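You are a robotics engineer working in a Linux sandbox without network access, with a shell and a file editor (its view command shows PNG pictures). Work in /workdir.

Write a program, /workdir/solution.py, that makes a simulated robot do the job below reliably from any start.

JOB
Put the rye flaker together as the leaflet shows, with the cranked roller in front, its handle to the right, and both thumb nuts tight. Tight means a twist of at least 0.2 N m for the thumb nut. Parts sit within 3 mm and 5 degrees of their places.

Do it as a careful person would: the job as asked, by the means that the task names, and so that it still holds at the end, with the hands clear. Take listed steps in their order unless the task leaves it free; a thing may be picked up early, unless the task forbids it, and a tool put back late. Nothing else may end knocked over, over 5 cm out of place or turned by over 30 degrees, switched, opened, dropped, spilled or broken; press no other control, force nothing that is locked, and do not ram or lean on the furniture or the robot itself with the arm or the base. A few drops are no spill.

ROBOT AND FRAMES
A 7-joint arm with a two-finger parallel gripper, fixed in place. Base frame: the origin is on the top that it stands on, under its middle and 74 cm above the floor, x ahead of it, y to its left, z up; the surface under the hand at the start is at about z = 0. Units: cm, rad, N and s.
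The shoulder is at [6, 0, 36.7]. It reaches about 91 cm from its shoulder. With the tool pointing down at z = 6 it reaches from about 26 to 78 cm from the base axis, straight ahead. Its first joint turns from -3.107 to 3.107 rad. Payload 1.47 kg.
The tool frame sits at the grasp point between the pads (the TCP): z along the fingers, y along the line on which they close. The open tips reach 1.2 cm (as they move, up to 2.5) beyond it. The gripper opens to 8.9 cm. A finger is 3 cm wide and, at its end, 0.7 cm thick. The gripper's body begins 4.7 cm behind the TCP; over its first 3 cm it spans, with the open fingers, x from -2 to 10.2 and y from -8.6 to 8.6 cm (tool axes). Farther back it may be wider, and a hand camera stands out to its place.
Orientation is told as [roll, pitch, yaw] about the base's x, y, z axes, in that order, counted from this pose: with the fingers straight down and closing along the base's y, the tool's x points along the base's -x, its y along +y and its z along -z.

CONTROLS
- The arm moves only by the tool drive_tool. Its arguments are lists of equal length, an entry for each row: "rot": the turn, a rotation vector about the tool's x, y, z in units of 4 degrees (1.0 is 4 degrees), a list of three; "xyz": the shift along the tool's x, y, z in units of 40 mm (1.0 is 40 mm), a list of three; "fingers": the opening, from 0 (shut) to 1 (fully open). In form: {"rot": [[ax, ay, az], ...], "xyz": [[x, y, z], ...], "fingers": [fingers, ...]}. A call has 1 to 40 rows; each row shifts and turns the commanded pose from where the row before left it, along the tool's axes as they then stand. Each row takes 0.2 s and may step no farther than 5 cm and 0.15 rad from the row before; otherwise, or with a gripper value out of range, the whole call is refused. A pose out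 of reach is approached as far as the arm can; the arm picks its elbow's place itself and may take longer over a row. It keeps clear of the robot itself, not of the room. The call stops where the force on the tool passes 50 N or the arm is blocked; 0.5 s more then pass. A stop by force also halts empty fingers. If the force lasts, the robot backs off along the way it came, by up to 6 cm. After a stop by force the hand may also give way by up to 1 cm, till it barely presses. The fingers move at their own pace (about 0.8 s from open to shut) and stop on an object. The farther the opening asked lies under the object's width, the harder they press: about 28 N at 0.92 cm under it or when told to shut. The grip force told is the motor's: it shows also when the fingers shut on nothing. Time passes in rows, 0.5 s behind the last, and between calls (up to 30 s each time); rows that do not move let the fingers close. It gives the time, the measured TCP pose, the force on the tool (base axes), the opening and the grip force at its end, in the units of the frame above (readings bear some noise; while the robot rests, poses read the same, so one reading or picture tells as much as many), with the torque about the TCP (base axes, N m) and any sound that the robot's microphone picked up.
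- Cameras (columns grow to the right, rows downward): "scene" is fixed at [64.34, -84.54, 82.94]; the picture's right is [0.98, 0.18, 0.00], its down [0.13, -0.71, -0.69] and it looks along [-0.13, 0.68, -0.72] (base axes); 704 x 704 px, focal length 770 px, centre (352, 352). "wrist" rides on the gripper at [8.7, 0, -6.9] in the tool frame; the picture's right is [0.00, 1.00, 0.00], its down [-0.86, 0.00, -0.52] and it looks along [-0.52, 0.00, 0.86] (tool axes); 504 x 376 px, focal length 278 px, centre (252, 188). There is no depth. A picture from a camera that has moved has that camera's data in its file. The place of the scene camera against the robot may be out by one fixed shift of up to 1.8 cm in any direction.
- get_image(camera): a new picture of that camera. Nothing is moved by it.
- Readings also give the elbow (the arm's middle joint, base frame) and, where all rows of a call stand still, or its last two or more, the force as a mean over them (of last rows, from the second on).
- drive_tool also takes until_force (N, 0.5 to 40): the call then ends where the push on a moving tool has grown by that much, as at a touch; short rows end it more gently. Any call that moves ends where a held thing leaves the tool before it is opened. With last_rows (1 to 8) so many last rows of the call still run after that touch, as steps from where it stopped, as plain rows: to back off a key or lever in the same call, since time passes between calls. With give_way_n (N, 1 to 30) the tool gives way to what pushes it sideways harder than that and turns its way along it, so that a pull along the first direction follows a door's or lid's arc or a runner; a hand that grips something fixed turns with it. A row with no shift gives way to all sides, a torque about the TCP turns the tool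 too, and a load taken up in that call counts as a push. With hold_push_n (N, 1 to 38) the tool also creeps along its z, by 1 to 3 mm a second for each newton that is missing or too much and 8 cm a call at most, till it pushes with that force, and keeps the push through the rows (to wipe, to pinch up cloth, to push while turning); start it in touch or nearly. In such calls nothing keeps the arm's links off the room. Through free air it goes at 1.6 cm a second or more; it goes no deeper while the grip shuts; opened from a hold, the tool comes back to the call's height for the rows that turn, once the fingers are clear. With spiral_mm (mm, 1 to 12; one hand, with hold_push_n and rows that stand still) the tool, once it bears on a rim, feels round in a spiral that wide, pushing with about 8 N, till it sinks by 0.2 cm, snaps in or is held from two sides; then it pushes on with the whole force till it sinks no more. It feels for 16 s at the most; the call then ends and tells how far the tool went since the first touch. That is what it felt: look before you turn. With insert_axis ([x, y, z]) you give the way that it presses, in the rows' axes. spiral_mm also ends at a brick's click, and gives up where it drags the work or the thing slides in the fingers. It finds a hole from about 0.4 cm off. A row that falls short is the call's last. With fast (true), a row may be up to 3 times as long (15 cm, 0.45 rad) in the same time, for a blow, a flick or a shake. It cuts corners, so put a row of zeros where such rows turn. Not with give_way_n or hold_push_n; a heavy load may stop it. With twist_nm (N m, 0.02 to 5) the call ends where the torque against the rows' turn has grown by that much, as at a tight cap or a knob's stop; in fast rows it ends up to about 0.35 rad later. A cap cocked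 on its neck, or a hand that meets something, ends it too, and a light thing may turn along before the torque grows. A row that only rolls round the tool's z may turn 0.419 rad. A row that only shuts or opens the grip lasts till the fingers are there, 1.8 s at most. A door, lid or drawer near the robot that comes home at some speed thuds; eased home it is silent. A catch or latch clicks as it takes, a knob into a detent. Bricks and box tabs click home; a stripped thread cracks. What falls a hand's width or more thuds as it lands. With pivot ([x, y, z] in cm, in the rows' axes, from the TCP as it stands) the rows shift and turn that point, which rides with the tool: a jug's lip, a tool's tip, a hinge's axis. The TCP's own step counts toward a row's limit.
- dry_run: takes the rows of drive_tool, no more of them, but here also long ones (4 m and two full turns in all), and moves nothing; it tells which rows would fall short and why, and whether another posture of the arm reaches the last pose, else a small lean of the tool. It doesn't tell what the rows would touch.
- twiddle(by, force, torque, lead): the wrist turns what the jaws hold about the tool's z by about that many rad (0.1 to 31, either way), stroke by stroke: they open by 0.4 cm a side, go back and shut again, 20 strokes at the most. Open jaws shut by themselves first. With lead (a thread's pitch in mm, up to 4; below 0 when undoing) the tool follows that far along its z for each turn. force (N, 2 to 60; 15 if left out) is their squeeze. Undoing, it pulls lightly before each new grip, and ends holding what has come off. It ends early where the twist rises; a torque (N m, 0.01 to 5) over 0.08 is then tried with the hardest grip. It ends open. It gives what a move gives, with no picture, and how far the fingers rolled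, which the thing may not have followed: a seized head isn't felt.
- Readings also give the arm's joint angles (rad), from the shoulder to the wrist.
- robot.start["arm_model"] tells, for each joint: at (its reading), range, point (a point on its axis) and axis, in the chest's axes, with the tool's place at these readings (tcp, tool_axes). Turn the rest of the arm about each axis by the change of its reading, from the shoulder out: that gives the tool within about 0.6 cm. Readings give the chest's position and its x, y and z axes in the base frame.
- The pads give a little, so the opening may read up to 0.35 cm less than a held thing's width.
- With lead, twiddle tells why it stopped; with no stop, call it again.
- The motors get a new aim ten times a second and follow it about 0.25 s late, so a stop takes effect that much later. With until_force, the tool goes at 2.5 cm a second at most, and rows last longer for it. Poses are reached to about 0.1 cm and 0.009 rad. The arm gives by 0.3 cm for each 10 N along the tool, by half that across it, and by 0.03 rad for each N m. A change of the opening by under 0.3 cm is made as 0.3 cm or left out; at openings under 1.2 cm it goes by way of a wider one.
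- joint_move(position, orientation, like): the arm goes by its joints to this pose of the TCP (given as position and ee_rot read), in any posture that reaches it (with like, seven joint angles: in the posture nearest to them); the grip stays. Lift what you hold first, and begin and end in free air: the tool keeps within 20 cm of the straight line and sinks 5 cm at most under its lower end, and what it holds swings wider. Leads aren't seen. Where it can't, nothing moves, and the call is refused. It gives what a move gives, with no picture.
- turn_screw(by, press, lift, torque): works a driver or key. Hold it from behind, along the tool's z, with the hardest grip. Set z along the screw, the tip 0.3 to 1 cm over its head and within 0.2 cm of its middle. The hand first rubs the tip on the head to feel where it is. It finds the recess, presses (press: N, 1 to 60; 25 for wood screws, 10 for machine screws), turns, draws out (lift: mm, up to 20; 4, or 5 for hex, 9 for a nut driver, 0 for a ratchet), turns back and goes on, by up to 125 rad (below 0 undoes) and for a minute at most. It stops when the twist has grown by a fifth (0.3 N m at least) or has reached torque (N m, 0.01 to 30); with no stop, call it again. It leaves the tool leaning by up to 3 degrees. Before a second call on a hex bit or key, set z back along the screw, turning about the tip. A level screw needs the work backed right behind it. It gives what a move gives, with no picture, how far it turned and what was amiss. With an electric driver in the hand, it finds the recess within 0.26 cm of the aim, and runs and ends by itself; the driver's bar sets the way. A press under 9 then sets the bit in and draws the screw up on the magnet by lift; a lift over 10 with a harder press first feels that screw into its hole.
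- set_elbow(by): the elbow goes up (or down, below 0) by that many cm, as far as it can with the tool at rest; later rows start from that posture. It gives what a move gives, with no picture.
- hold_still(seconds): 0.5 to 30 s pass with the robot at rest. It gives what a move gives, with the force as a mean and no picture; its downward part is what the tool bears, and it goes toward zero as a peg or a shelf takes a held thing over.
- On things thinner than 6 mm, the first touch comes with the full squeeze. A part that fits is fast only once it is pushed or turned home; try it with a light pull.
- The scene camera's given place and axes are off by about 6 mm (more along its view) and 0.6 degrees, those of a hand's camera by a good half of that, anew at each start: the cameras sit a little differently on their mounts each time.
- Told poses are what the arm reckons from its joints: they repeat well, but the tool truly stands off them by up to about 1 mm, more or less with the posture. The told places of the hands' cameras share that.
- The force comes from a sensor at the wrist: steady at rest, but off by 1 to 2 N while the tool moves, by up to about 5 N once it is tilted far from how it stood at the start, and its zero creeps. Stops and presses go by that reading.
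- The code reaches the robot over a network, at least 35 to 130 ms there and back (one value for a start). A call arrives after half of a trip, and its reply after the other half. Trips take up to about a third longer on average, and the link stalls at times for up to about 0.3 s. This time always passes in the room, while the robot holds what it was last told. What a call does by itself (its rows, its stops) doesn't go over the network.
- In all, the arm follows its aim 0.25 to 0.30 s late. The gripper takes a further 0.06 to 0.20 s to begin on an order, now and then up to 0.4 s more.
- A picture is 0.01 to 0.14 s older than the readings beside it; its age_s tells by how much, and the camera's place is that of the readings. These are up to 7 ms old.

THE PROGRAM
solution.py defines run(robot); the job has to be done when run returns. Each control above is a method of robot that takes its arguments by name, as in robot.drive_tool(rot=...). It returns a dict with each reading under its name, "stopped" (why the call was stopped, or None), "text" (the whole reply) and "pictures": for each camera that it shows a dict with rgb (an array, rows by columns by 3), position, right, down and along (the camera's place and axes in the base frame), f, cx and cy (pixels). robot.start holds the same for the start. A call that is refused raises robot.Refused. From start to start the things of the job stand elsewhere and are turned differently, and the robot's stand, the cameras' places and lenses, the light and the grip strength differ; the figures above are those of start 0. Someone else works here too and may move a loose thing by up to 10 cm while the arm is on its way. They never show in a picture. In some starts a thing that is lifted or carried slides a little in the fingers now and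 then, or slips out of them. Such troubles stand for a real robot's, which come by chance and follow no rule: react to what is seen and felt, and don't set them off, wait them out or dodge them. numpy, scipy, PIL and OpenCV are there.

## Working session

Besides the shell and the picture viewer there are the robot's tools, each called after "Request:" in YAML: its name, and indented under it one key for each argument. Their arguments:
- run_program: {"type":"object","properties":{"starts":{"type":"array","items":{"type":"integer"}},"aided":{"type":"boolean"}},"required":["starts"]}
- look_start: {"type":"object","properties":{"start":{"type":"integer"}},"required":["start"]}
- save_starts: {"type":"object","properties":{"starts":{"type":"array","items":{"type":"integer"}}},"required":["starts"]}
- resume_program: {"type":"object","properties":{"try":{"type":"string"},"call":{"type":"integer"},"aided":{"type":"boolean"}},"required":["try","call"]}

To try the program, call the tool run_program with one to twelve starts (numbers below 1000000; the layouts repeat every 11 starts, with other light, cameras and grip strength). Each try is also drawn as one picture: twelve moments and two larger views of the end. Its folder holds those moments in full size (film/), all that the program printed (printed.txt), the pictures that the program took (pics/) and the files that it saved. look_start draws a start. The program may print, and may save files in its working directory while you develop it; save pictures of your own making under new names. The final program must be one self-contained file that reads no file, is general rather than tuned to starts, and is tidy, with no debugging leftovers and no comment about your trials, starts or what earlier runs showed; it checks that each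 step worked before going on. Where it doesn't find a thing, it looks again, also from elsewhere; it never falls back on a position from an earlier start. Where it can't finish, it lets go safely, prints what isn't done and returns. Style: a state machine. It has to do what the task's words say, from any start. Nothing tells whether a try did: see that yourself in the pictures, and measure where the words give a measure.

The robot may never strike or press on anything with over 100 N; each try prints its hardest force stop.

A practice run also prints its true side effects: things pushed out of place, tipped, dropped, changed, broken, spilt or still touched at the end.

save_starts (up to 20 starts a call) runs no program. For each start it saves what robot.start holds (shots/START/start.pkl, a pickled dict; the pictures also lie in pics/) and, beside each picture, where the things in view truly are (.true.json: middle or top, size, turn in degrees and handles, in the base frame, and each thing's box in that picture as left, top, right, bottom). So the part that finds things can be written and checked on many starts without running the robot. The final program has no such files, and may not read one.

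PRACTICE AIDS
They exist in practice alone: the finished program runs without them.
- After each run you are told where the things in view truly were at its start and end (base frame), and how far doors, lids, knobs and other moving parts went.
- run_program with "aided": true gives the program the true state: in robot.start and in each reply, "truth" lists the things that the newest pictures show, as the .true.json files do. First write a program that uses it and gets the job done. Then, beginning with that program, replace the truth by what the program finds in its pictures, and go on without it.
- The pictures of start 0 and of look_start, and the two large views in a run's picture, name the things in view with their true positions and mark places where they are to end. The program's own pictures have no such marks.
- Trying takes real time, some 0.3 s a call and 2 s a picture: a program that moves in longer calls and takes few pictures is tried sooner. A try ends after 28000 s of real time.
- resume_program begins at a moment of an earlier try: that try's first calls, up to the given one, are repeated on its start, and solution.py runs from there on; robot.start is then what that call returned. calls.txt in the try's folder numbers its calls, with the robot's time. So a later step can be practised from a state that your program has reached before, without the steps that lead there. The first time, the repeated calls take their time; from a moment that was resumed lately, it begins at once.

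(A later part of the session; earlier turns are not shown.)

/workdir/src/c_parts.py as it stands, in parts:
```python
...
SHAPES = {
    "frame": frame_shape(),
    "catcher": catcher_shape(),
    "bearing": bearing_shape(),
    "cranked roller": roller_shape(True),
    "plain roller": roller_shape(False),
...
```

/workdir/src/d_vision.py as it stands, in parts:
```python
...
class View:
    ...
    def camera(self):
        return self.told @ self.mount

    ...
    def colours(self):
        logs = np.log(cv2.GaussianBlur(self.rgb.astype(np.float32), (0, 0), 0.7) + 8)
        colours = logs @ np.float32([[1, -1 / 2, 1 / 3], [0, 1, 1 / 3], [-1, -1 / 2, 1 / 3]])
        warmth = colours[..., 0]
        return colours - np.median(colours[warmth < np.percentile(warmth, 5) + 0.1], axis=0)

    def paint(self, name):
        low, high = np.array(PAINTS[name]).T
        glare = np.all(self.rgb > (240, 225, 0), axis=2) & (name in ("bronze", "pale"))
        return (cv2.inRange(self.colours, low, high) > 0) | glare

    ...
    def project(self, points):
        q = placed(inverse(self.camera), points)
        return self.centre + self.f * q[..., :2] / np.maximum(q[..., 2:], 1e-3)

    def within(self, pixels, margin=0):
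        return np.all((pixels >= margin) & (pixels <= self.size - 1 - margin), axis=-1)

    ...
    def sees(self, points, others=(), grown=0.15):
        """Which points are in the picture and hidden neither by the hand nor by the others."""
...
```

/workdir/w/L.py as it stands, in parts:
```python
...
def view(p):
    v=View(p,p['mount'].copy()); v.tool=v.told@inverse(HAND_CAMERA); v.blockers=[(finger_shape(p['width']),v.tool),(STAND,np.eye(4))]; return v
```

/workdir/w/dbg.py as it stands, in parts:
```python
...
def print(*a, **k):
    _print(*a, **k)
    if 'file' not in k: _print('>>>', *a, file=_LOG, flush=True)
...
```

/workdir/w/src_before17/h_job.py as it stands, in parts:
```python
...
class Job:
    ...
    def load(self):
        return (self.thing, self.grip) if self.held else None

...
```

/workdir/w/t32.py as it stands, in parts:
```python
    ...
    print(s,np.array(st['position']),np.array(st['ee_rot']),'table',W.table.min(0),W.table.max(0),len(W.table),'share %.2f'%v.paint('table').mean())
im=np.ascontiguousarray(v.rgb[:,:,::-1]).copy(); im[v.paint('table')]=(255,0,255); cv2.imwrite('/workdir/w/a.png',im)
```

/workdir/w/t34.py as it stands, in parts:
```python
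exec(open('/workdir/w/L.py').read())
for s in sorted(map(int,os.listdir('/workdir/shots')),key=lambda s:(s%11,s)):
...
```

Request:
run_program:
  starts: [23,13,1007,1027]
  aided: true

```text
start 23: the program ran to its end; ended at 1992 s after 1324 calls; force stops 0; side effects: gk flaker hopper was dropped, not set down; gk flaker roller was dropped, not set down; gk flaker plate was dropped, not set down; gk flaker nut1 was dropped, not set down; picture: runs/023_start23/film.png
truly, at the start (base frame, cm): flaker frame middle [46.4, -15.0, 6.9], turned 87.0 degrees; enamel catcher middle [81.6, -23.9, 1.7], turned 49.0 degrees; bronze bearing middle [64.4, -5.8, 1.5], turned -8.0 degrees; black keeper middle [52.9, -37.6, 1.3], turned -85.0 degrees; green panel middle [59.4, -25.5, 3.3], turned -180.0 degrees; bronze bearing middle [74.1, -7.5, 1.5], turned 2.0 degrees; black keeper middle [49.6, -1.4, 1.3], turned 121.0 degrees; green panel middle [59.5, -31.0, 3.3], turned -180.0 degrees; cranked roller middle [19.8, -27.6, 5.4], turned 173.0 degrees; plain roller middle [21.8, -35.6, 7.8], turned 173.0 degrees; top plate middle [23.7, -5.8, 1.1], turned -55.0 degrees; copper hopper middle [1.8, -25.0, 3.6], turned -24.0 degrees; thumb nut middle [40.6, -31.0, 0.8], turned 97.0 degrees; thumb nut middle [31.0, -17.6, 0.8], turned -21.0 degrees; panel holder middle [59.5, -28.2, 1.1], turned -180.0 degrees
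truly, at the end (base frame, cm): flaker frame middle [46.4, -15.0, 6.9], turned 87.0 degrees; enamel catcher middle [81.6, -23.9, 1.7], turned 49.0 degrees; bronze bearing middle [64.4, -5.8, 1.5], turned -8.0 degrees; black keeper middle [52.8, -34.9, 0.8], turned -115.0 degrees; green panel middle [52.5, -16.2, 1.6], turned -78.0 degrees; bronze bearing middle [74.1, -7.5, 1.5], turned 2.0 degrees; black keeper middle [44.7, -3.7, 0.8], turned -87.0 degrees; green panel middle [61.3, -25.4, 3.3], turned 1.0 degrees; cranked roller middle [19.8, -27.6, 5.4], turned 173.0 degrees; plain roller middle [21.8, -35.6, 7.8], turned -8.0 degrees; top plate middle [31.4, -13.7, 3.2], turned -73.0 degrees; copper hopper middle [36.7, -34.8, 2.3], turned -111.0 degrees; thumb nut middle [29.5, -28.3, 1.2], turned 55.0 degrees; thumb nut middle [14.0, -6.8, 1.3], turned 124.0 degrees; roller rest middle [22.3, -31.8, 4.0], turned 172.0 degrees; panel holder middle [59.4, -28.1, 1.1], turned -179.0 degrees
trouble: the cranked roller has left the fingers
trouble: the cranked roller has left the fingers
trouble: the cranked roller has left the fingers
trouble: the plain roller has left the fingers
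trouble: the plain roller has left the fingers
trouble: the plain roller has left the fingers
trouble: the panel has left the fingers
trouble: the panel has left the fingers
not found: panel
trouble: the panel has left the fingers
not found: panel
trouble: the panel has left the fingers
not found: panel
trouble: the keeper has left the fingers
trouble: the keeper has left the fingers
trouble: the keeper has left the fingers
trouble: the keeper has left the fingers
trouble: the keeper is no longer before the fingers
trouble: no place to set the keeper down
trouble: no place to set the keeper down
trouble: no place to set the keeper down
not done: catcher, bearing, bearing, cranked roller, plain roller, keeper, keeper, panel, panel, plate, nut, nut, hopper
trouble: the nut has left the fingers
trouble: the nut has left the fingers
no way to bring the nut to its seat
not done: catcher, bearing, bearing, cranked roller, plain roller, keeper, keeper, panel, panel, plate, nut, nut, hopper
trouble: the hopper has left the fingers
trouble: the hopper has left the fingers
not found: hopper
not done: catcher, bearing, bearing, cranked roller, plain roller, keeper, keeper, panel, panel, plate, nut, nut, hopper
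trouble: the plate has left the fingers
trouble: the plate has left the fingers
trouble: the plate is no longer before the fingers
trouble: the plate is no longer before the fingers
trouble: the plate is no longer before the fingers
trouble: the plate is no longer before the fingers
trouble: the plate is no longer before the fingers
trouble: the plate is no longer before the fingers
not done: catcher, bearing, bearing, cranked roller, plain roller, keeper, keeper, panel, panel, plate, nut, nut, hopper

start 13: the program ran to its end; ended at 2346 s after 1556 calls; force stops 0; side effects: gk flaker plate was dropped, not set down; gk flaker nut1 was dropped, not set down; picture: runs/023_start13/film.png
truly, at the start (base frame, cm): flaker frame middle [57.7, -0.8, 6.9], turned 152.0 degrees; enamel catcher middle [45.9, 11.7, 1.7], turned 145.0 degrees; bronze bearing middle [34.3, 25.3, 1.5], turned 140.0 degrees; black keeper middle [57.1, 34.6, 1.3], turned -134.0 degrees; green panel middle [68.3, 13.8, 3.3], turned -133.0 degrees; bronze bearing middle [48.1, 26.9, 1.5], turned -97.0 degrees; black keeper middle [56.7, 47.6, 1.3], turned 97.0 degrees; green panel middle [72.4, 10.1, 3.3], turned -133.0 degrees; cranked roller middle [37.9, -17.0, 5.4], turned -116.0 degrees; plain roller middle [46.1, -17.7, 7.8], turned -116.0 degrees; top plate middle [23.5, -1.3, 1.1], turned -20.0 degrees; copper hopper middle [24.2, -29.1, 3.6], turned -66.0 degrees; thumb nut middle [31.8, 7.7, 0.8], turned -101.0 degrees; thumb nut middle [38.2, -3.6, 0.8], turned -164.0 degrees; roller rest middle [42.6, -16.0, 4.0], turned -116.0 degrees; leaflet middle [68.8, -17.9, 13.3], turned -135.0 degrees
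truly, at the end (base frame, cm): flaker frame middle [57.7, -0.7, 6.9], turned 152.0 degrees; enamel catcher middle [39.8, -41.0, 1.7], turned 80.0 degrees; bronze bearing middle [34.3, 25.3, 1.5], turned 140.0 degrees; black keeper middle [55.3, 38.8, 0.8], turned -120.0 degrees; green panel middle [62.9, 7.8, 1.4], turned -55.0 degrees; bronze bearing middle [48.1, 26.9, 1.5], turned -97.0 degrees; black keeper middle [59.4, 3.6, 2.5], turned 132.0 degrees; green panel middle [72.4, 10.1, 3.3], turned -133.0 degrees; cranked roller middle [42.3, -11.3, 4.7], turned -133.0 degrees; plain roller middle [55.9, -17.4, 2.0], turned -108.0 degrees; top plate middle [40.2, 10.7, 2.4], turned -13.0 degrees; copper hopper middle [22.5, -24.7, 2.3], turned -56.0 degrees; thumb nut middle [38.8, 10.3, 0.8], turned -120.0 degrees; thumb nut middle [49.9, -0.3, 1.1], turned -127.0 degrees; roller rest middle [42.0, -17.2, 4.0], turned -114.0 degrees; panel holder middle [70.4, 12.0, 1.1], turned -134.0 degrees
trouble: the cranked roller has left the fingers
trouble: the cranked roller has left the fingers
not found: cranked roller
not done: catcher, bearing, bearing, cranked roller, plain roller, keeper, keeper, panel, panel, plate, nut, nut, hopper
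trouble: the plain roller has left the fingers
trouble: the plain roller has left the fingers
no way to bring the plain roller to its seat
not done: catcher, bearing, bearing, cranked roller, plain roller, keeper, keeper, panel, panel, plate, nut, nut, hopper
trouble: the panel has left the fingers
trouble: the panel has left the fingers
trouble: the keeper has left the fingers
trouble: the keeper has left the fingers
not found: keeper
trouble: no place to set the keeper down
trouble: no place to set the keeper down
trouble: no place to set the keeper down
trouble: the keeper has left the fingers
not found: keeper
trouble: no place to set the keeper down
trouble: no place to set the keeper down
not done: catcher, bearing, bearing, cranked roller, plain roller, keeper, keeper, panel, panel, plate, nut, nut, hopper
trouble: the nut has left the fingers
trouble: the nut has left the fingers
trouble: the nut has left the fingers
trouble: the nut has left the fingers
not found: nut
trouble: no free way
no way to bring the nut to its seat
not done: catcher, bearing, bearing, cranked roller, plain roller, keeper, keeper, panel, panel, plate, nut, nut, hopper
trouble: the hopper has left the fingers
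no way to bring the hopper to its seat
not done: catcher, bearing, bearing, cranked roller, plain roller, keeper, keeper, panel, panel, plate, nut, nut, hopper
trouble: the plate has left the fingers
trouble: the plate has left the fingers
trouble: the plate has left the fingers
trouble: the plate stops 1.5 cm short of its place
trouble: the plate stops 1.5 cm short of its place
trouble: the plate stops 1.5 cm short of its place
trouble: the plate stops 1.6 cm short of its place
trouble: the plate stops 1.5 cm short of its place
trouble: the plate stops 1.5 cm short of its place
not done: catcher, bearing, bearing, cranked roller, plain roller, keeper, keeper, panel, panel, plate, nut, nut, hopper

start 1007: the program ran to its end; ended at 1086 s after 720 calls; force stops 0; side effects: gk flaker plate was dropped, not set down; gk flaker crank was dropped, not set down; picture: runs/023_start1007/film.png
truly, at the start (base frame, cm): flaker frame middle [38.0, -32.8, 6.9], turned -175.0 degrees; enamel catcher middle [70.1, -37.6, 1.7], turned 58.0 degrees; bronze bearing middle [33.1, -16.2, 1.5], turned -1.0 degrees; black keeper middle [32.0, -7.0, 1.3], turned 139.0 degrees; green panel middle [52.5, -32.6, 3.3], turned 180.0 degrees; bronze bearing middle [72.4, -25.7, 1.5], turned -123.0 degrees; black keeper middle [33.2, -47.5, 1.3], turned 114.0 degrees; green panel middle [52.5, -38.1, 3.3], turned 180.0 degrees; cranked roller middle [10.2, -35.6, 5.4], turned -170.0 degrees; plain roller middle [14.5, -42.7, 7.8], turned -170.0 degrees; top plate middle [14.1, -19.4, 1.1], turned 33.0 degrees; copper hopper middle [-3.8, -35.6, 3.6], turned -178.0 degrees; thumb nut middle [28.1, -19.0, 0.8], turned 79.0 degrees; thumb nut middle [24.8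, -31.6, 0.8], turned -77.0 degrees; panel holder middle [52.5, -35.3, 1.1], turned 180.0 degrees
truly, at the end (base frame, cm): flaker frame middle [38.0, -32.8, 6.9], turned -175.0 degrees; enamel catcher middle [70.1, -37.6, 1.7], turned 58.0 degrees; bronze bearing middle [33.1, -16.2, 1.5], turned -1.0 degrees; black keeper middle [42.1, -2.1, 1.3], turned 149.0 degrees; green panel middle [38.3, -36.5, 1.6], turned -85.0 degrees; bronze bearing middle [72.4, -25.7, 1.5], turned -123.0 degrees; black keeper middle [36.7, -47.2, 0.8], turned -114.0 degrees; green panel middle [52.5, -38.1, 3.3], turned -180.0 degrees; cranked roller middle [23.0, -37.0, 4.5], turned -155.0 degrees; plain roller middle [14.2, -43.3, 7.8], turned -170.0 degrees; top plate middle [-8.0, -43.0, 1.1], turned -79.0 degrees; copper hopper middle [-21.3, -26.1, 2.3], turned 46.0 degrees; thumb nut middle [28.1, -19.0, 0.8], turned 79.0 degrees; thumb nut middle [24.8, -31.6, 0.8], turned -77.0 degrees; roller rest middle [13.4, -39.5, 4.0], turned -170.0 degrees
trouble: the cranked roller has left the fingers
trouble: the cranked roller has left the fingers
trouble: the cranked roller is not where it was
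trouble: the cranked roller is not where it was
trouble: the cranked roller is not where it was
trouble: the cranked roller is not where it was
trouble: the cranked roller is not where it was
not done: catcher, bearing, bearing, cranked roller, plain roller, keeper, keeper, panel, panel, plate, nut, nut, hopper
trouble: the plain roller has left the fingers
trouble: the fingers met something on the way to the plain roller
trouble: the fingers met something on the way to the plain roller
trouble: the fingers met something on the way to the plain roller
trouble: the fingers met something on the way to the plain roller
trouble: the fingers met something on the way to the plain roller
trouble: the fingers met something on the way to the plain roller
not done: catcher, bearing, bearing, cranked roller, plain roller, keeper, keeper, panel, panel, plate, nut, nut, hopper
trouble: the panel has left the fingers
trouble: the panel has left the fingers
trouble: the keeper has left the fingers
trouble: the keeper has left the fingers
trouble: the keeper has left the fingers
trouble: the fingers met something on the way to the nut
trouble: the fingers met something on the way to the nut
trouble: the fingers met something on the way to the nut
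trouble: the fingers met something on the way to the nut
trouble: the fingers met something on the way to the nut
trouble: the fingers met something on the way to the nut
trouble: the fingers met something on the way to the nut
not done: catcher, bearing, bearing, cranked roller, plain roller, keeper, keeper, panel, panel, plate, nut, nut, hopper
trouble: the hopper has left the fingers
no way to bring the hopper to its seat
not done: catcher, bearing, bearing, cranked roller, plain roller, keeper, keeper, panel, panel, plate, nut, nut, hopper
trouble: the plate has left the fingers
trouble: the plate has left the fingers
trouble: the plate has left the fingers

start 1027: the program ran to its end; ended at 2011 s after 1359 calls; force stops 0; side effects: gk flaker nut1 was dropped, not set down; gk flaker roller was dropped, not set down; gk flaker plate was dropped, not set down; gk flaker crank was dropped, not set down; gk flaker nut0 was dropped, not set down; picture: runs/023_start1027/film.png
truly, at the start (base frame, cm): flaker frame middle [55.2, 2.5, 6.9], turned 49.0 degrees; enamel catcher middle [80.1, 26.3, 1.7], turned -92.0 degrees; bronze bearing middle [47.7, 30.2, 1.5], turned -154.0 degrees; black keeper middle [41.8, 25.4, 1.3], turned -161.0 degrees; green panel middle [68.9, 12.7, 3.3], turned -153.0 degrees; bronze bearing middle [58.4, 24.3, 1.5], turned 76.0 degrees; black keeper middle [73.6, 39.8, 1.3], turned -129.0 degrees; green panel middle [71.4, 7.8, 3.3], turned -153.0 degrees; cranked roller middle [39.2, -15.2, 5.4], turned -135.0 degrees; plain roller middle [46.7, -18.5, 7.8], turned -135.0 degrees; top plate middle [25.4, 10.9, 1.1], turned 124.0 degrees; copper hopper middle [20.7, -17.5, 3.6], turned -134.0 degrees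; thumb nut middle [43.4, 12.1, 0.8], turned -109.0 degrees; thumb nut middle [40.4, 8.1, 0.8], turned 162.0 degrees; roller rest middle [44.0, -15.8, 4.0], turned -135.0 degrees; leaflet middle [71.1, -14.3, 13.3], turned -133.0 degrees
truly, at the end (base frame, cm): flaker frame middle [55.3, 2.6, 6.9], turned 49.0 degrees; enamel catcher middle [80.1, 26.3, 1.7], turned -92.0 degrees; bronze bearing middle [47.7, 30.2, 1.5], turned -154.0 degrees; black keeper middle [34.0, 30.0, 1.3], turned 121.0 degrees; green panel middle [73.2, 10.5, 3.7], turned -63.0 degrees; bronze bearing middle [58.4, 24.3, 1.5], turned 76.0 degrees; black keeper middle [73.6, 39.8, 1.3], turned -129.0 degrees; green panel middle [71.5, 7.4, 3.3], turned -153.0 degrees; cranked roller middle [45.3, -2.1, 4.1], turned 45.0 degrees; plain roller middle [44.9, -19.7, 7.8], turned -132.0 degrees; top plate middle [26.1, -31.9, 1.1], turned -9.0 degrees; copper hopper middle [7.8, -23.3, 2.3], turned 169.0 degrees; thumb nut middle [49.9, 6.1, 2.7], turned -131.0 degrees; thumb nut middle [36.1, -3.5, 0.8], turned 133.0 degrees; roller rest middle [42.1, -17.1, 4.0], turned -132.0 degrees
trouble: the cranked roller has left the fingers
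trouble: the cranked roller has left the fingers
not found: cranked roller
not done: catcher, bearing, bearing, cranked roller, plain roller, keeper, keeper, panel, panel, plate, nut, nut, hopper
trouble: the plain roller has left the fingers
trouble: the plain roller has left the fingers
trouble: the plain roller has left the fingers
trouble: the panel has left the fingers
trouble: the panel has left the fingers
not found: panel
trouble: the panel is not where it was
not found: panel, panel
not done: catcher, bearing, bearing, cranked roller, plain roller, keeper, keeper, panel, panel, plate, nut, nut, hopper
trouble: the keeper has left the fingers
trouble: the keeper has left the fingers
trouble: the keeper has left the fingers
trouble: the nut has left the fingers
trouble: the nut has left the fingers
not found: nut
trouble: the nut has left the fingers
not found: nut
trouble: no place to set the nut down
trouble: no place to set the nut down
trouble: no place to set the nut down
trouble: no place to set the nut down
trouble: no place to set the nut down
trouble: no place to set the nut down
not done: catcher, bearing, bearing, cranked roller, plain roller, keeper, keeper, panel, panel, plate, nut, nut, hopper
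trouble: the hopper has left the fingers
no way to bring the hopper to its seat
not done: catcher, bearing, bearing, cranked roller, plain roller, keeper, keeper, panel, panel, plate, nut, nut, hopper
trouble: the plate is no longer before the fingers
trouble: the plate has left the fingers
trouble: the plate has left the fingers
trouble: the fingers met something on the way to the plate
trouble: the plate has left the fingers
```

```bash
cd /workdir && grep -hE "set_e" -B1 runs/023_*/log.txt | cut -c1-140; for r in 23 13; do echo "--- $r"; grep -E "!! (truth|RESULT)" runs/023_start$r/log.txt | sed 's/array//g; s/np.float64//g; s/  */ /g; s/!! //; s/truth //' | cut -c1-250; done
```

```text
3 joint 0  t 5.1 [45.02 -8.97 35.97] F [-0.1  0.   0. ] w 8.89 0.0 q [-1.7 -0.8  1.1  2.2  0.7  1.5  0. ]  
4 set_e 0 {'by': 20.0} t 6.6 [45.07 -8.98 35.9 ] F [ 0.   0.  -0.1] w 8.89 0.0 q [-1.  -0.3  0.7  2.2  0.2  1.2  0.5]  {'out of reach, appro
--
3 joint 0  t 5.3 [45.03 -1.94 36.05] F [ 0.3  0.1 -0.1] w 8.89 0.1 q [ 1.3 -0.7 -1.1  2.2 -0.6  1.4 -0. ]  
4 set_e 0 {'by': 20.0} t 6.7 [45.09 -1.95 35.98] F [ 0.4 -0.1  0.1] w 8.89 0.1 q [ 0.7 -0.4 -0.7  2.2 -0.2  1.2 -0.4]  {'out of reach, appro
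--
3 joint 0  t 5.6 [45.99 -4.   35.99] F [0.3 0.2 0. ] w 8.9 0.0 q [ 1.4  1.  -2.   2.1  0.9  1.6  0. ]  
4 set_e 0 {'by': 20.0} t 7.4 [46.   -4.07 35.95] F [-0.2 -0.2  0. ] w 8.9 0.0 q [ 2.4  0.3 -2.5  2.2  0.2  1.2  0.6]  {'out of reach, approa
--
3 joint 0  t 6.0 [48.99  2.04 36.06] F [ 0.1 -0.1 -0.5] w 8.88 0.1 q [-1.6  0.7  1.9  2.1 -0.7  1.4 -0. ]  
4 set_e 0 {'by': 20.0} t 7.4 [48.98  2.06 36.05] F [ 0.  -0.1  0. ] w 8.88 0.0 q [-2.1  0.2  2.3  2.1 -0.2  1.2 -0.4]  {'out of reach, appro
--- 23
21 24 {(19.9, -27.6, 5.4): ([17.2, 4.0, 8.7], 172.0, 0, [1.1, 9.8])} known [(([ 19.94, -27.68, 5.38]), (1.0))]
27 30 {(19.8, -27.6, 5.4): ([17.2, 4.0, 8.7], 172.0, 0, [1.1, 9.8])} known [(([ 19.85, -27.69, 5.36]), (1.0))]
33 36 {(19.8, -27.6, 5.4): ([17.2, 4.0, 8.7], 172.0, 0, [1.1, 9.8])} known [(([ 19.9 , -27.7 , 5.39]), (1.0))]
RESULT cranked roller ok left 0
43 46 {(21.8, -35.5, 7.8): ([11.2, 4.0, 4.0], 172.0, 11, [5.4, 10.1])} known [(([ 21.83, -35.67, 7.76]), (1.0))]
49 54 {(35.7, -25.1, 2.0): ([11.2, 4.0, 4.0], -27.0, 37, [-0.8, 4.8])} known [(([ 35.77, -25.21, 1.92]), (1.0))]
57 62 {(30.6, -22.1, 2.0): ([11.2, 4.0, 4.0], -28.0, 42, [-0.8, 4.8])} known [(([ 30.61, -22.19, 1.92]), (1.0))]
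RESULT plain roller ok left 0
69 72 {(61.4, -25.5, 3.3): ([7.9, 0.4, 5.6], -179.0, 0, [0.5, 6.1]), (59.5, -31.0, 3.3): ([7.9, 0.4, 5.6], -180.0, 0, [0.5, 6.1])} known [(([ 59.44, -31.11, 3.21]), (1.0)), (([ 59.53, -25.59, 3.22]), (1.0))]
75 108 {(52.5, -16.2, 1.6): ([7.9, 0.4, 5.6], -78.0, 90, [1.4, 1.8]), (59.5, -31.0, 3.3): ([7.9, 0.4, 5.6], -179.0, 0, [0.5, 6.1])} known [(([ 59.45, -31.12, 3.18]), (1.0))]
111 145 {(52.5, -16.2, 1.6): ([7.9, 0.4, 5.6], -78.0, 90, [1.4, 1.8]), (60.4, -31.1, 3.3): ([7.9, 0.4, 5.6], -179.0, 5, [0.5, 6.1])} known [(([ 59.44, -31.08, 3.16]), (1.0))]
148 182 {(52.5, -16.2, 1.6): ([7.9, 0.4, 5.6], -78.0, 90, [1.4, 1.8]), (57.7, -31.1, 3.3): ([7.9, 0.4, 5.6], -179.0, 5, [0.5, 6.1])} known [(([ 59.65, -31.04, 3.25]), (1.0))]
RESULT panel ok left 0
189 194 {(52.9, -37.6, 1.3): ([1.6, 7.9, 2.5], -85.0, 0, [0.0, 2.5]), (48.4, 3.1, 1.3): ([1.6, 7.9, 2.5], 123.0, 0, [0.0, 2.5])} known [(([ 52.97, -37.75, 1.24]), (1.0)), (([48.49, 3.03, 1.24]), (1.0))]
197 202 {(52.9, -37.6, 1.3): ([1.6, 7.9, 2.5], -85.0, 0, [0.0, 2.5]), (48.1, -3.3, 0.8): ([1.6, 7.9, 2.5], 23.0, 90, [0.0, 1.6])} known [(([ 52.97, -37.75, 1.24]), (1.0)), (([48.12, -3.39, 0.79]), (-0.0))]
205 210 {(52.8, -34.9, 0.8): ([1.6, 7.9, 2.5], -115.0, 90, [0.0, 1.6]), (48.1, -3.3, 0.8): ([1.6, 7.9, 2.5], 23.0, 90, [0.0, 1.6])} known [(([48.12, -3.39, 0.79]), (-0.0)), (([ 52.77, -35.01, 0.79]), (-0.0))]
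217 222 {(52.8, -34.9, 0.8): ([1.6, 7.9, 2.5], -115.0, 90, [0.0, 1.6]), (50.5, 2.8, 0.8): ([1.6, 7.9, 2.5], 176.0, 90, [0.0, 1.6])} known [(([ 52.77, -35.01, 0.79]), (-0.0)), (([50.56, 2.72, 0.79]), (0.0))]
RESULT keeper FAIL left 0
231 236 {(29.5, -28.3, 1.2): ([2.6, 2.6, 1.6], 55.0, 158, [-0.2, 2.6]), (31.0, -17.6, 0.8): ([2.6, 2.6, 1.6], -21.0, 0, [0.0, 1.6])} known [(([ 31.03, -17.61, 0.78]), (1.0)), (([ 29.48, -28.38, 0.81]), (-1.0))]
239 250 {(29.5, -28.3, 1.2): ([2.6, 2.6, 1.6], 55.0, 158, [-0.2, 2.6]), (14.0, -6.8, 1.3): ([2.6, 2.6, 1.6], 124.0, 90, [-0.1, 2.7])} known [(([ 29.48, -28.38, 0.81]), (-1.0)), (([13.97, -6.75, 1.11]), (-0.05))]
RESULT nut FAIL left 1
253 270 {(1.9, -24.9, 3.6): ([5.6, 9.2, 7.2], -27.0, 0, [0.0, 7.2])} known [(([ 0.22, -26.49, 2.93]), (0.98))]
274 312 {(36.7, -34.8, 2.3): ([5.6, 9.2, 7.2], -111.0, 76, [-1.3, 5.9])} known []
RESULT hopper FAIL left 1
315 319 {(23.6, -9.8, 1.1): ([10.8, 12.4, 2.2], -56.0, 0, [0.0, 2.2])} known [(([23.6 , -9.89, 1.07]), (1.0))]
322 327 {(31.4, -13.7, 3.2): ([10.8, 12.4, 2.2], -73.0, 16, [0.0, 6.4])} known [(([ 31.36, -13.89, 2.43]), (0.97))]
RESULT plate FAIL left 1
--- 13
17 20 {(37.6, -16.8, 5.4): ([17.2, 4.0, 8.7], -117.0, 0, [1.1, 9.8])} known [(([ 37.68, -16.73, 5.43]), (1.0))]
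23 57 {(42.3, -11.3, 4.7): ([17.2, 4.0, 8.7], -133.0, 53, [-4.6, 14.1])} known []
RESULT cranked roller FAIL left 1
60 63 {(45.5, -18.6, 7.8): ([11.2, 4.0, 4.0], -113.0, 11, [5.4, 10.1])} known [(([ 45.66, -18.61, 7.81]), (1.0))]
66 71 {(55.9, -17.4, 2.0): ([11.2, 4.0, 4.0], -108.0, 115, [-0.6, 4.7])} known [(([ 56.08, -17.36, 1.93]), (1.0))]
RESULT plain roller FAIL left 1
74 77 {(68.0, 13.4, 3.3): ([7.9, 0.4, 5.6], -134.0, 0, [0.5, 6.1]), (72.4, 10.1, 3.3): ([7.9, 0.4, 5.6], -133.0, 0, [0.5, 6.1])} known [(([72.51, 10.17, 3.29]), (1.0)), (([68.51, 13.91, 3.29]), (1.0))]
80 83 {(61.2, 5.0, 1.6): ([7.9, 0.4, 5.6], -74.0, 90, [1.4, 1.8]), (72.4, 10.1, 3.3): ([7.9, 0.4, 5.6], -133.0, 0, [0.5, 6.1])} known [(([72.45, 10.15, 3.3 ]), (1.0)), (([68.61, 13.85, 3.31]), (1.0))]
RESULT panel ok left 0
90 95 {(55.3, 38.9, 0.8): ([1.6, 7.9, 2.5], -38.0, 90, [0.0, 1.6]), (56.7, 47.6, 1.3): ([1.6, 7.9, 2.5], 97.0, 0, [0.0, 2.5])} known [(([56.65, 47.73, 1.26]), (1.0)), (([55.3 , 38.98, 0.8 ]), (0.0))]
98 141 {(55.3, 38.9, 0.8): ([1.6, 7.9, 2.5], -38.0, 90, [0.0, 1.6]), (59.4, 3.6, 2.5): ([1.6, 7.9, 2.5], 132.0, 90, [1.4, 3.6])} known [(([55.3 , 38.98, 0.8 ]), (0.0))]
145 188 {(55.3, 38.8, 0.8): ([1.6, 7.9, 2.5], 143.0, 90, [0.0, 1.6]), (59.4, 3.6, 2.5): ([1.6, 7.9, 2.5], 132.0, 90, [1.4, 3.6])} known [(([55.31, 38.88, 0.8 ]), (-0.0))]
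RESULT keeper FAIL left 1
194 199 {(31.8, 7.7, 0.8): ([2.6, 2.6, 1.6], -101.0, 0, [0.0, 1.6]), (37.9, -3.4, 0.8): ([2.6, 2.6, 1.6], -147.0, 0, [0.0, 1.6])} known [(([31.83, 7.62, 0.78]), (1.0)), (([37.99, -3.43, 0.8 ]), (1.0))]
202 207 {(31.8, 7.7, 0.8): ([2.6, 2.6, 1.6], -101.0, 0, [0.0, 1.6]), (49.9, -0.3, 1.1): ([2.6, 2.6, 1.6], -127.0, 38, [-0.3, 2.5])} known [(([31.83, 7.62, 0.78]), (1.0)), (([49.87, -0.2 , 0.79]), (1.0))]
210 215 {(27.9, 5.3, 1.3): ([2.6, 2.6, 1.6], 129.0, 90, [-0.4, 3.0]), (49.9, -0.3, 1.1): ([2.6, 2.6, 1.6], -127.0, 38, [-0.3, 2.5])} known [(([49.87, -0.2 , 0.79]), (1.0)), (([27.98, 5.26, 1.26]), (-0.0))]
219 255 {(25.1, 4.0, 2.1): ([2.6, 2.6, 1.6], 119.0, 90, [0.3, 3.9]), (49.9, -0.3, 1.1): ([2.6, 2.6, 1.6], -127.0, 38, [-0.3, 2.5])} known [(([49.87, -0.2 , 0.79]), (1.0))]
RESULT nut FAIL left 0
262 267 {(22.5, -24.7, 2.3): ([5.6, 9.2, 7.2], -56.0, 76, [-1.3, 5.9])} known [(([ 22.55, -24.71, 2.34]), (0.25))]
RESULT hopper FAIL left 2
270 274 {(23.2, 2.4, 1.1): ([10.8, 12.4, 2.2], -19.0, 0, [0.0, 2.2])} known [(([23.24, 2.44, 1.09]), (1.0))]
277 282 {(35.2, 2.9, 1.1): ([10.8, 12.4, 2.2], -22.0, 0, [0.0, 2.2])} known [(([35.25, 2.88, 1.08]), (1.0))]
285 290 {(35.0, 3.2, 1.1): ([10.8, 12.4, 2.2], -24.0, 0, [0.0, 2.2])} known [(([35.09, 3.21, 1.08]), (1.0))]
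RESULT plate FAIL left 0
```

```bash
cd /workdir && for r in 1007 1027; do echo "--- $r"; grep -E "!! (truth|RESULT)" runs/023_start$r/log.txt | sed 's/array//g; s/np.float64//g; s/  */ /g; s/!! //; s/truth //' | cut -c1-250; done
```

```text
--- 1007
18 21 {(10.2, -35.6, 5.4): ([17.2, 4.0, 8.7], -168.0, 1, [1.0, 9.8])} known [(([ 10.24, -35.6 , 5.44]), (1.0))]
24 29 {(23.2, -36.8, 4.5): ([17.2, 4.0, 8.7], -158.0, 161, [-0.8, 9.8])} known [(([ 29.71, -37.5 , 1.53]), (0.2))]
30 35 {(23.2, -36.8, 4.5): ([17.2, 4.0, 8.7], -158.0, 161, [-0.8, 9.8])} known [(([ 29.73, -37.49, 1.53]), (0.2))]
36 41 {(23.2, -36.8, 4.5): ([17.2, 4.0, 8.7], -158.0, 161, [-0.8, 9.8])} known [(([ 29.74, -37.48, 1.53]), (0.2))]
42 47 {(23.2, -36.8, 4.5): ([17.2, 4.0, 8.7], -158.0, 161, [-0.8, 9.8])} known [(([ 29.71, -37.48, 1.53]), (0.2))]
48 53 {(23.2, -36.8, 4.5): ([17.2, 4.0, 8.7], -158.0, 161, [-0.8, 9.8])} known [(([ 29.73, -37.5 , 1.53]), (0.2))]
RESULT cranked roller FAIL left 1
54 57 {(14.3, -42.8, 7.8): ([11.2, 4.0, 4.0], -170.0, 11, [5.4, 10.1])} known [(([ 14.35, -42.81, 7.82]), (1.0))]
60 63 {(14.4, -42.4, 7.8): ([11.2, 4.0, 4.0], -169.0, 11, [5.4, 10.1])} known [(([ 14.37, -42.44, 7.82]), (1.0))]
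RESULT plain roller FAIL left 2
78 81 {(52.1, -32.7, 3.3): ([7.9, 0.4, 5.6], 180.0, 4, [0.5, 6.1]), (52.5, -38.1, 3.3): ([7.9, 0.4, 5.6], 180.0, 0, [0.5, 6.1])} known [(([ 52.47, -38. , 3.26]), (1.0)), (([ 52.3 , -32.51, 3.3 ]), (1.0))]
84 87 {(38.3, -36.5, 1.6): ([7.9, 0.4, 5.6], -85.0, 90, [1.4, 1.8]), (52.5, -38.1, 3.3): ([7.9, 0.4, 5.6], -180.0, 0, [0.5, 6.1])} known [(([ 52.46, -38. , 3.27]), (1.0)), (([ 52.59, -32.36, 3.29]), (1.0))]
RESULT panel ok left 0
94 99 {(32.0, -7.0, 1.3): ([1.6, 7.9, 2.5], 139.0, 0, [0.0, 2.5]), (33.2, -47.4, 1.3): ([1.6, 7.9, 2.5], 114.0, 0, [0.0, 2.5])} known [(([32.01, -6.96, 1.24]), (1.0)), (([ 33.2 , -47.42, 1.25]), (1.0))]
102 107 {(32.0, -7.0, 1.3): ([1.6, 7.9, 2.5], 139.0, 0, [0.0, 2.5]), (36.7, -47.2, 0.8): ([1.6, 7.9, 2.5], -114.0, 90, [0.0, 1.6])} known [(([32.01, -6.96, 1.24]), (1.0)), (([ 36.69, -47.19, 0.8 ]), (0.0))]
110 115 {(32.0, -6.8, 1.3): ([1.6, 7.9, 2.5], 138.0, 0, [0.0, 2.5]), (36.7, -47.2, 0.8): ([1.6, 7.9, 2.5], -114.0, 90, [0.0, 1.6])} known [(([ 36.69, -47.19, 0.8 ]), (0.0)), (([31.95, -6.73, 1.25]), (1.0))]
RESULT keeper ok left 0
RESULT nut FAIL left 3
136 141 {(-21.3, -26.1, 2.3): ([5.6, 9.2, 7.2], 46.0, 76, [-1.3, 5.9])} known [(([-21.29, -26.11, 2.35]), (0.25))]
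RESULT hopper FAIL left 2
144 148 {(13.9, -23.5, 1.1): ([10.8, 12.4, 2.2], 32.0, 0, [0.0, 2.2])} known [(([ 13.89, -23.46, 1.08]), (1.0))]
151 156 {(19.4, -24.9, 1.1): ([10.8, 12.4, 2.2], -32.0, 0, [0.0, 2.2])} known [(([ 19.38, -24.89, 1.09]), (1.0))]
159 164 {(19.2, -24.8, 1.1): ([10.8, 12.4, 2.2], -33.0, 0, [0.0, 2.2])} known [(([ 19.16, -24.76, 1.09]), (1.0))]
RESULT plate ok left 0
--- 1027
17 20 {(39.2, -15.1, 5.4): ([17.2, 4.0, 8.7], -135.0, 0, [1.1, 9.8])} known [(([ 39.28, -15.03, 5.4 ]), (1.0))]
23 59 {(48.5, -2.6, 7.4): ([17.2, 4.0, 8.7], 70.0, 90, [4.2, 10.6])} known []
RESULT cranked roller FAIL left 1
62 65 {(46.3, -18.4, 7.8): ([11.2, 4.0, 4.0], -134.0, 11, [5.4, 10.1])} known [(([ 46.37, -18.46, 7.75]), (1.0))]
68 73 {(53.1, -8.8, 2.0): ([11.2, 4.0, 4.0], -143.0, 95, [-0.1, 4.2])} known [(([44.09, -4.69, 1.92]), (1.0))]
76 81 {(53.1, -8.8, 2.0): ([11.2, 4.0, 4.0], -143.0, 95, [-0.1, 4.2])} known [(([53.1 , -8.88, 1.92]), (1.0))]
RESULT plain roller ok left 0
88 91 {(69.0, 12.5, 3.3): ([7.9, 0.4, 5.6], -153.0, 2, [0.5, 6.1]), (71.4, 7.6, 3.3): ([7.9, 0.4, 5.6], -153.0, 4, [0.5, 6.1])} known [(([71.38, 7.73, 3.27]), (1.0)), (([68.97, 12.52, 3.27]), (1.0))]
94 131 {(73.2, 10.5, 3.7): ([7.9, 0.4, 5.6], -63.0, 90, [0.5, 7.0]), (71.5, 7.4, 3.3): ([7.9, 0.4, 5.6], -153.0, 5, [0.5, 6.1])} known [(([71.47, 7.63, 3.18]), (1.0))]
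132 178 {(73.2, 10.5, 3.7): ([7.9, 0.4, 5.6], -63.0, 90, [0.5, 7.0]), (71.5, 7.4, 3.3): ([7.9, 0.4, 5.6], -153.0, 5, [0.5, 6.1])} known []
RESULT panel FAIL left 1
181 186 {(42.0, 25.0, 1.3): ([1.6, 7.9, 2.5], -152.0, 0, [0.0, 2.5]), (73.6, 39.8, 1.3): ([1.6, 7.9, 2.5], -129.0, 0, [0.0, 2.5])} known [(([73.64, 39.96, 1.24]), (1.0)), (([41.94, 25.02, 1.24]), (1.0))]
189 194 {} known [(([73.64, 39.96, 1.24]), (1.0)), (([42.56, 15.99, 1.24]), (1.0))]
197 202 {(41.1, 16.0, 0.8): ([1.6, 7.9, 2.5], 12.0, 90, [0.0, 1.6]), (73.6, 39.8, 1.3): ([1.6, 7.9, 2.5], -129.0, 0, [0.0, 2.5])} known [(([73.64, 39.96, 1.24]), (1.0)), (([41.12, 16.08, 0.79]), (0.0))]
RESULT keeper ok left 0
218 223 {(44.2, 12.0, 0.8): ([2.6, 2.6, 1.6], -113.0, 0, [0.0, 1.6]), (40.4, 8.1, 0.8): ([2.6, 2.6, 1.6], 162.0, 0, [0.0, 1.6])} known [(([40.39, 8.15, 0.79]), (1.0)), (([44.2 , 12. , 0.79]), (1.0))]
226 268 {(49.9, 6.1, 2.7): ([2.6, 2.6, 1.6], -131.0, 90, [1.0, 4.4]), (40.4, 8.1, 0.8): ([2.6, 2.6, 1.6], 162.0, 0, [0.0, 1.6])} known [(([40.39, 8.15, 0.79]), (1.0))]
271 317 {} known [(([36.02, -3.5 , 0.79]), (-1.0))]
RESULT nut FAIL left 0
323 326 {(7.8, -23.3, 2.3): ([5.6, 9.2, 7.2], 169.0, 76, [-1.3, 5.9])} known [(([ 7.73, -23.31, 2.35]), (0.25))]
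RESULT hopper FAIL left 2
332 336 {(23.8, 18.5, 1.1): ([10.8, 12.4, 2.2], 122.0, 0, [0.0, 2.2])} known [(([23.74, 18.57, 1.07]), (1.0))]
339 344 {(45.2, 13.2, 3.3): ([10.8, 12.4, 2.2], 74.0, 16, [0.0, 6.6])} known [(([45.18, 13.06, 2.82]), (0.97))]
349 354 {(43.0, 13.0, 1.8): ([10.8, 12.4, 2.2], 69.0, 6, [0.0, 3.7])} known [(([42.99, 13.06, 1.64]), (1.0))]
RESULT plate ok left 0
```

```bash
cd /workdir && cat > w/crops.py <<'E'
exec(open('/workdir/w/L.py').read())
CASES=[('023_start23','panel',(52.5,-16.2,1.6),75,108),('023_start23','nut',(29.5,-28.3,1.2),231,236),('023_start23','hopper',(36.7,-34.8,2.3),274,312),('023_start23','plate',(31.4,-13.7,3.2),322,327),
('023_start13','cranked roller',(42.3,-11.3,4.7),23,57),('023_start13','panel',(61.2,5.0,1.6),80,83),('023_start13','keeper',(59.4,3.6,2.5),98,141),('023_start13','nut',(49.9,-0.3,1.1),202,207),('023_start13','nut',(25.1,4.0,2.1),219,255),
('023_start1007','cranked roller',(23.2,-36.8,4.5),24,29),('023_start1007','panel',(38.3,-36.5,1.6),84,87),('023_start1027','cranked roller',(48.5,-2.6,7.4),23,59),('023_start1027','panel',(73.2,10.5,3.7),94,131),('023_start1027','nut',(49.9,6.1,2.7),226,268),('023_start1027','plate',(45.2,13.2,3.3),339,344),('023_start1027','plain roller',(53.1,-8.8,2),68,73),('023_start23','hopper',(1.9,-24.9,3.6),253,270),('023_start13','plain roller',(55.9,-17.4,2),66,71)]
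if sys.argv[0].endswith('crops.py'):
  ims=[]
  for run,kind,at,a,b in CASES:
    sh=load(run+'/'); best=[]
    for i in range(a,min(b,a+5)):
        v=view(sh[i]); P=np.array([at],float)
        if v.sees(P)[0] and v.within(v.project(P),40)[0]: best.append((np.linalg.norm(v.eye-at)+15*v.camera[2,2]*-1,i,v))
    if not best: ims.append(np.zeros((250,250,3),np.uint8)); continue
    _,i,v=min(best,key=lambda t:t[0]); c=v.project(np.array(at,float)); r=v.f*max(6,SHAPES[kind].radius*1.4)/np.linalg.norm(v.eye-at)
    M=np.array([[125/r,0,125-c[0]*125/r],[0,125/r,125-c[1]*125/r]]); im=cv2.warpAffine(np.ascontiguousarray(v.rgb[:,:,::-1]),M,(250,250),flags=cv2.INTER_CUBIC)
    cv2.putText(im,'%d %s %d'%(len(ims),kind[:7],i),(3,14),0,.5,(0,255,255)); ims.append(im)
  cv2.imwrite('/workdir/w/a.png',np.vstack([np.hstack(ims[i:i+6]) for i in range(0,18,6)]))
E
python3 w/crops.py; grep -A12 "== take panel" runs/023_start13/log.txt | grep -E "drive 2|fit panel" | cut -c1-110 | head -24
```

```text
    fit panel score 0.86 d [-0.04 -0.   -0.01] r [0.25 0.11 0.52]
285 drive 2  t 495.7 [68.4  13.9   7.07] F [-0.4 -0.1 -0.1] w 0.38 22.7 q   
    fit panel score 0.93 d [ 0.23 -0.04 -0.03] r [ 0.13  1.13 -0.12]
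    fit panel score 0.83 d [-0.02 -0.03  0.05] r [ 0.25 -0.08 -0.05]
312 drive 2  t 537.3 [68.41 13.89  6.98] F [-0.2  0.1  0.2] w 0.38 22.4 q   
    fit panel score 0.91 d [ 0.44 -0.02  0.01] r [ 0.03  0.8  -0.06]
    fit panel score 0.49 d [ 0.04  0.03 -0.06] r [-0.03  0.17 -0.13]
339 drive 2  t 578.1 [68.57 13.92  7.04] F [-0.4  0.3  0.4] w 0.0 20.2 q   
    fit panel score 0.76 d [-0.22  0.06  0.  ] r [-0.06 -0.5   0.14]
```

View /workdir/w/a.png

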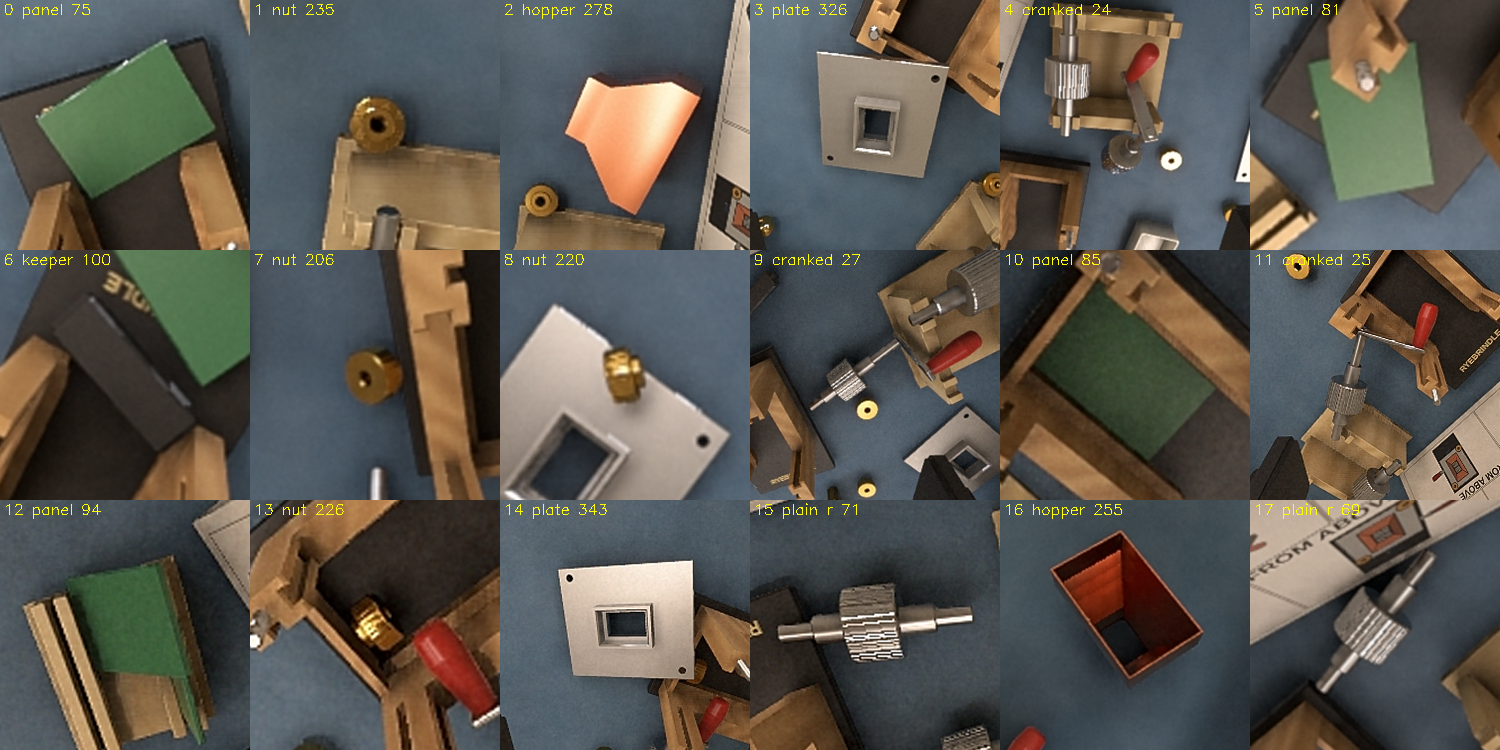

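```bash
cd /workdir && for r in runs/017* runs/018* runs/023*; do echo -n "$(basename $r): "; sed -n '1,/== plan/p' $r/log.txt | grep among | awk '{k=$2; s=$3; if ($3=="roller") s=$4; printf "%s %s, ", substr(k,1,4), s}'; echo; done; grep -E "among hopper|measure hopper" runs/023_start23/log.txt | cut -c1-100
cat > w/t35.py <<'E'
exec(open('/workdir/w/L.py').read())
ims=[]
for run,i,at in (('023_start23',255,(1.9,-24.9,3.6)),('023_start23',253,(1.9,-24.9,3.6)),('023_start23',278,(36.7,-34.8,2.3)),('023_start23',275,(36.7,-34.8,2.3)),('023_start13',264,(22.5,-24.7,2.3)),('023_start1027',324,(7.8,-23.3,2.3))):
    v=view(load(run+'/')[i]); c=v.project(np.array(at)).astype(int); im=np.ascontiguousarray(v.rgb[:,:,::-1]); m=im.copy(); m[v.paint('red')]=(255,0,255)
    print(run,i,v.rgb[c[1],c[0]],v.colours[c[1],c[0]])
    M=np.array([[2,0,125-2*c[0]],[0,2,125-2*c[1]]],float); ims.append(np.vstack([cv2.warpAffine(x,M,(250,250)) for x in (im,m)]))
cv2.imwrite('/workdir/w/a.png',np.hstack(ims))
E
python3 w/t35.py
```

```text
017_start10: fram 0.72, rest 0.76, hold 0.66, hold 0.69, plat 0.87, catc 0.84, hopp 0.76, bear 0.83, bear 0.76, keep 0.81, keep 0.71, nut 0.87, nut 0.78, 
017_start6: fram 0.74, rest 0.70, hold 0.68, hold 0.69, plat 0.85, catc 0.81, hopp 0.75, bear 0.86, bear 0.84, keep 0.82, keep 0.84, nut 0.86, nut 0.85, 
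017_start8: fram 0.76, rest 0.71, hold 0.66, hold 0.69, plat 0.83, catc 0.90, hopp 0.72, bear 0.84, bear 0.80, keep 0.85, keep 0.87, nut 0.81, nut 0.76, 
018_start2: fram 0.74, rest 0.75, hold 0.72, plat 0.89, catc 0.88, hopp 0.81, bear 0.90, bear 0.89, keep 0.93, keep 0.93, nut 0.83, nut 0.90, 
018_start3: fram 0.73, rest 0.72, hold 0.61, hold 0.67, plat 0.81, catc 0.76, hopp 0.76, bear 0.89, bear 0.85, keep 0.89, keep 0.83, nut 0.81, nut 0.79, 
018_start4: fram 0.65, rest 0.72, hold 0.66, hold 0.72, plat 0.86, catc 0.85, hopp 0.74, bear 0.83, bear 0.80, keep 0.82, keep 0.70, nut 0.71, nut 0.70, 
018_start9: fram 0.76, rest 0.76, hold 0.69, plat 0.87, catc 0.78, hopp 0.78, bear 0.87, bear 0.85, keep 0.90, keep 0.92, nut 0.87, nut 0.81, 
023_start1007: fram 0.76, rest 0.72, hold 0.67, hold 0.70, plat 0.87, catc 0.84, hopp 0.78, bear 0.86, bear 0.87, keep 0.88, keep 0.86, nut 0.87, nut 0.88, 
023_start1027: fram 0.74, rest 0.78, hold 0.71, plat 0.86, catc 0.84, hopp 0.74, bear 0.91, bear 0.86, keep 0.91, keep 0.87, nut 0.80, nut 0.80, 
023_start13: fram 0.61, rest 0.74, hold 0.69, plat 0.85, catc 0.86, hopp 0.63, hopp 0.68, bear 0.87, bear 0.82, keep 0.92, keep 0.91, nut 0.83, nut 0.85, 
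023_start23: fram 0.64, rest 0.77, hold 0.46, hold 0.67, plat 0.86, catc 0.89, hopp 0.76, bear 0.85, bear 0.87, keep 0.90, keep 0.78, nut 0.85, nut 0.85, 
    among hopper 0.76 [  1.84 -25.1   -0.01] up 1.00
    among hopper 0.47 [  0.54 -27.65   0.  ] up 1.00
    measure hopper True [-0.13 -0.02 -0.  ] 0.4 ERR [ 0.04  0.15 -0.02] -0.4 tilt 0.0/0
    among hopper 0.72 [  1.76 -24.98  -0.  ] up 1.00
    among hopper 0.47 [  3.88 -28.26   1.45] up 0.25
    among hopper 0.73 [  1.8  -25.02  -0.01] up 1.00
    among hopper 0.54 [  0.8  -26.91  -0.  ] up 1.00
    among hopper 0.66 [  1.77 -25.11   0.  ] up 1.00
    measure hopper True [2.08 0.91 0.6 ] 11.3 ERR [0.02 0.25 0.  ] -0.5 tilt 0.0/0
    among hopper 0.67 [  1.76 -25.01  -0.  ] up 1.00
    measure hopper True [-0.01  0.11 -0.  ] 0.0 ERR [ 0.07  0.16 -0.  ] -0.5 tilt 0.0/0
    among hopper 0.49 [ 38.   -31.66   1.44] up 0.25
    among hopper 0.33 [ 34.2  -41.4    1.47] up 0.25
    among hopper 0.35 [70.76 23.52  0.  ] up 1.00
    among hopper 0.27 [70.81 23.77  0.  ] up 1.00
    among hopper 0.33 [62.55 23.29  1.98] up 0.43
    among hopper 0.29 [ 34.56 -41.55   1.45] up 0.25
023_start23 255 [18 20 24] [ 0.08 -0.05 -1.1 ]
023_start23 253 [30 33 35] [ 0.11 -0.03 -0.86]
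023_start23 278 [251 176 125] [ 0.89 -0.04  0.69]
023_start23 275 [255 195 144] [ 0.77 -0.01  0.63]
023_start13 264 [155  83  48] [ 1.32 -0.08  0.08]
023_start1027 324 [145  73  39] [ 1.36 -0.07  0.01]
```

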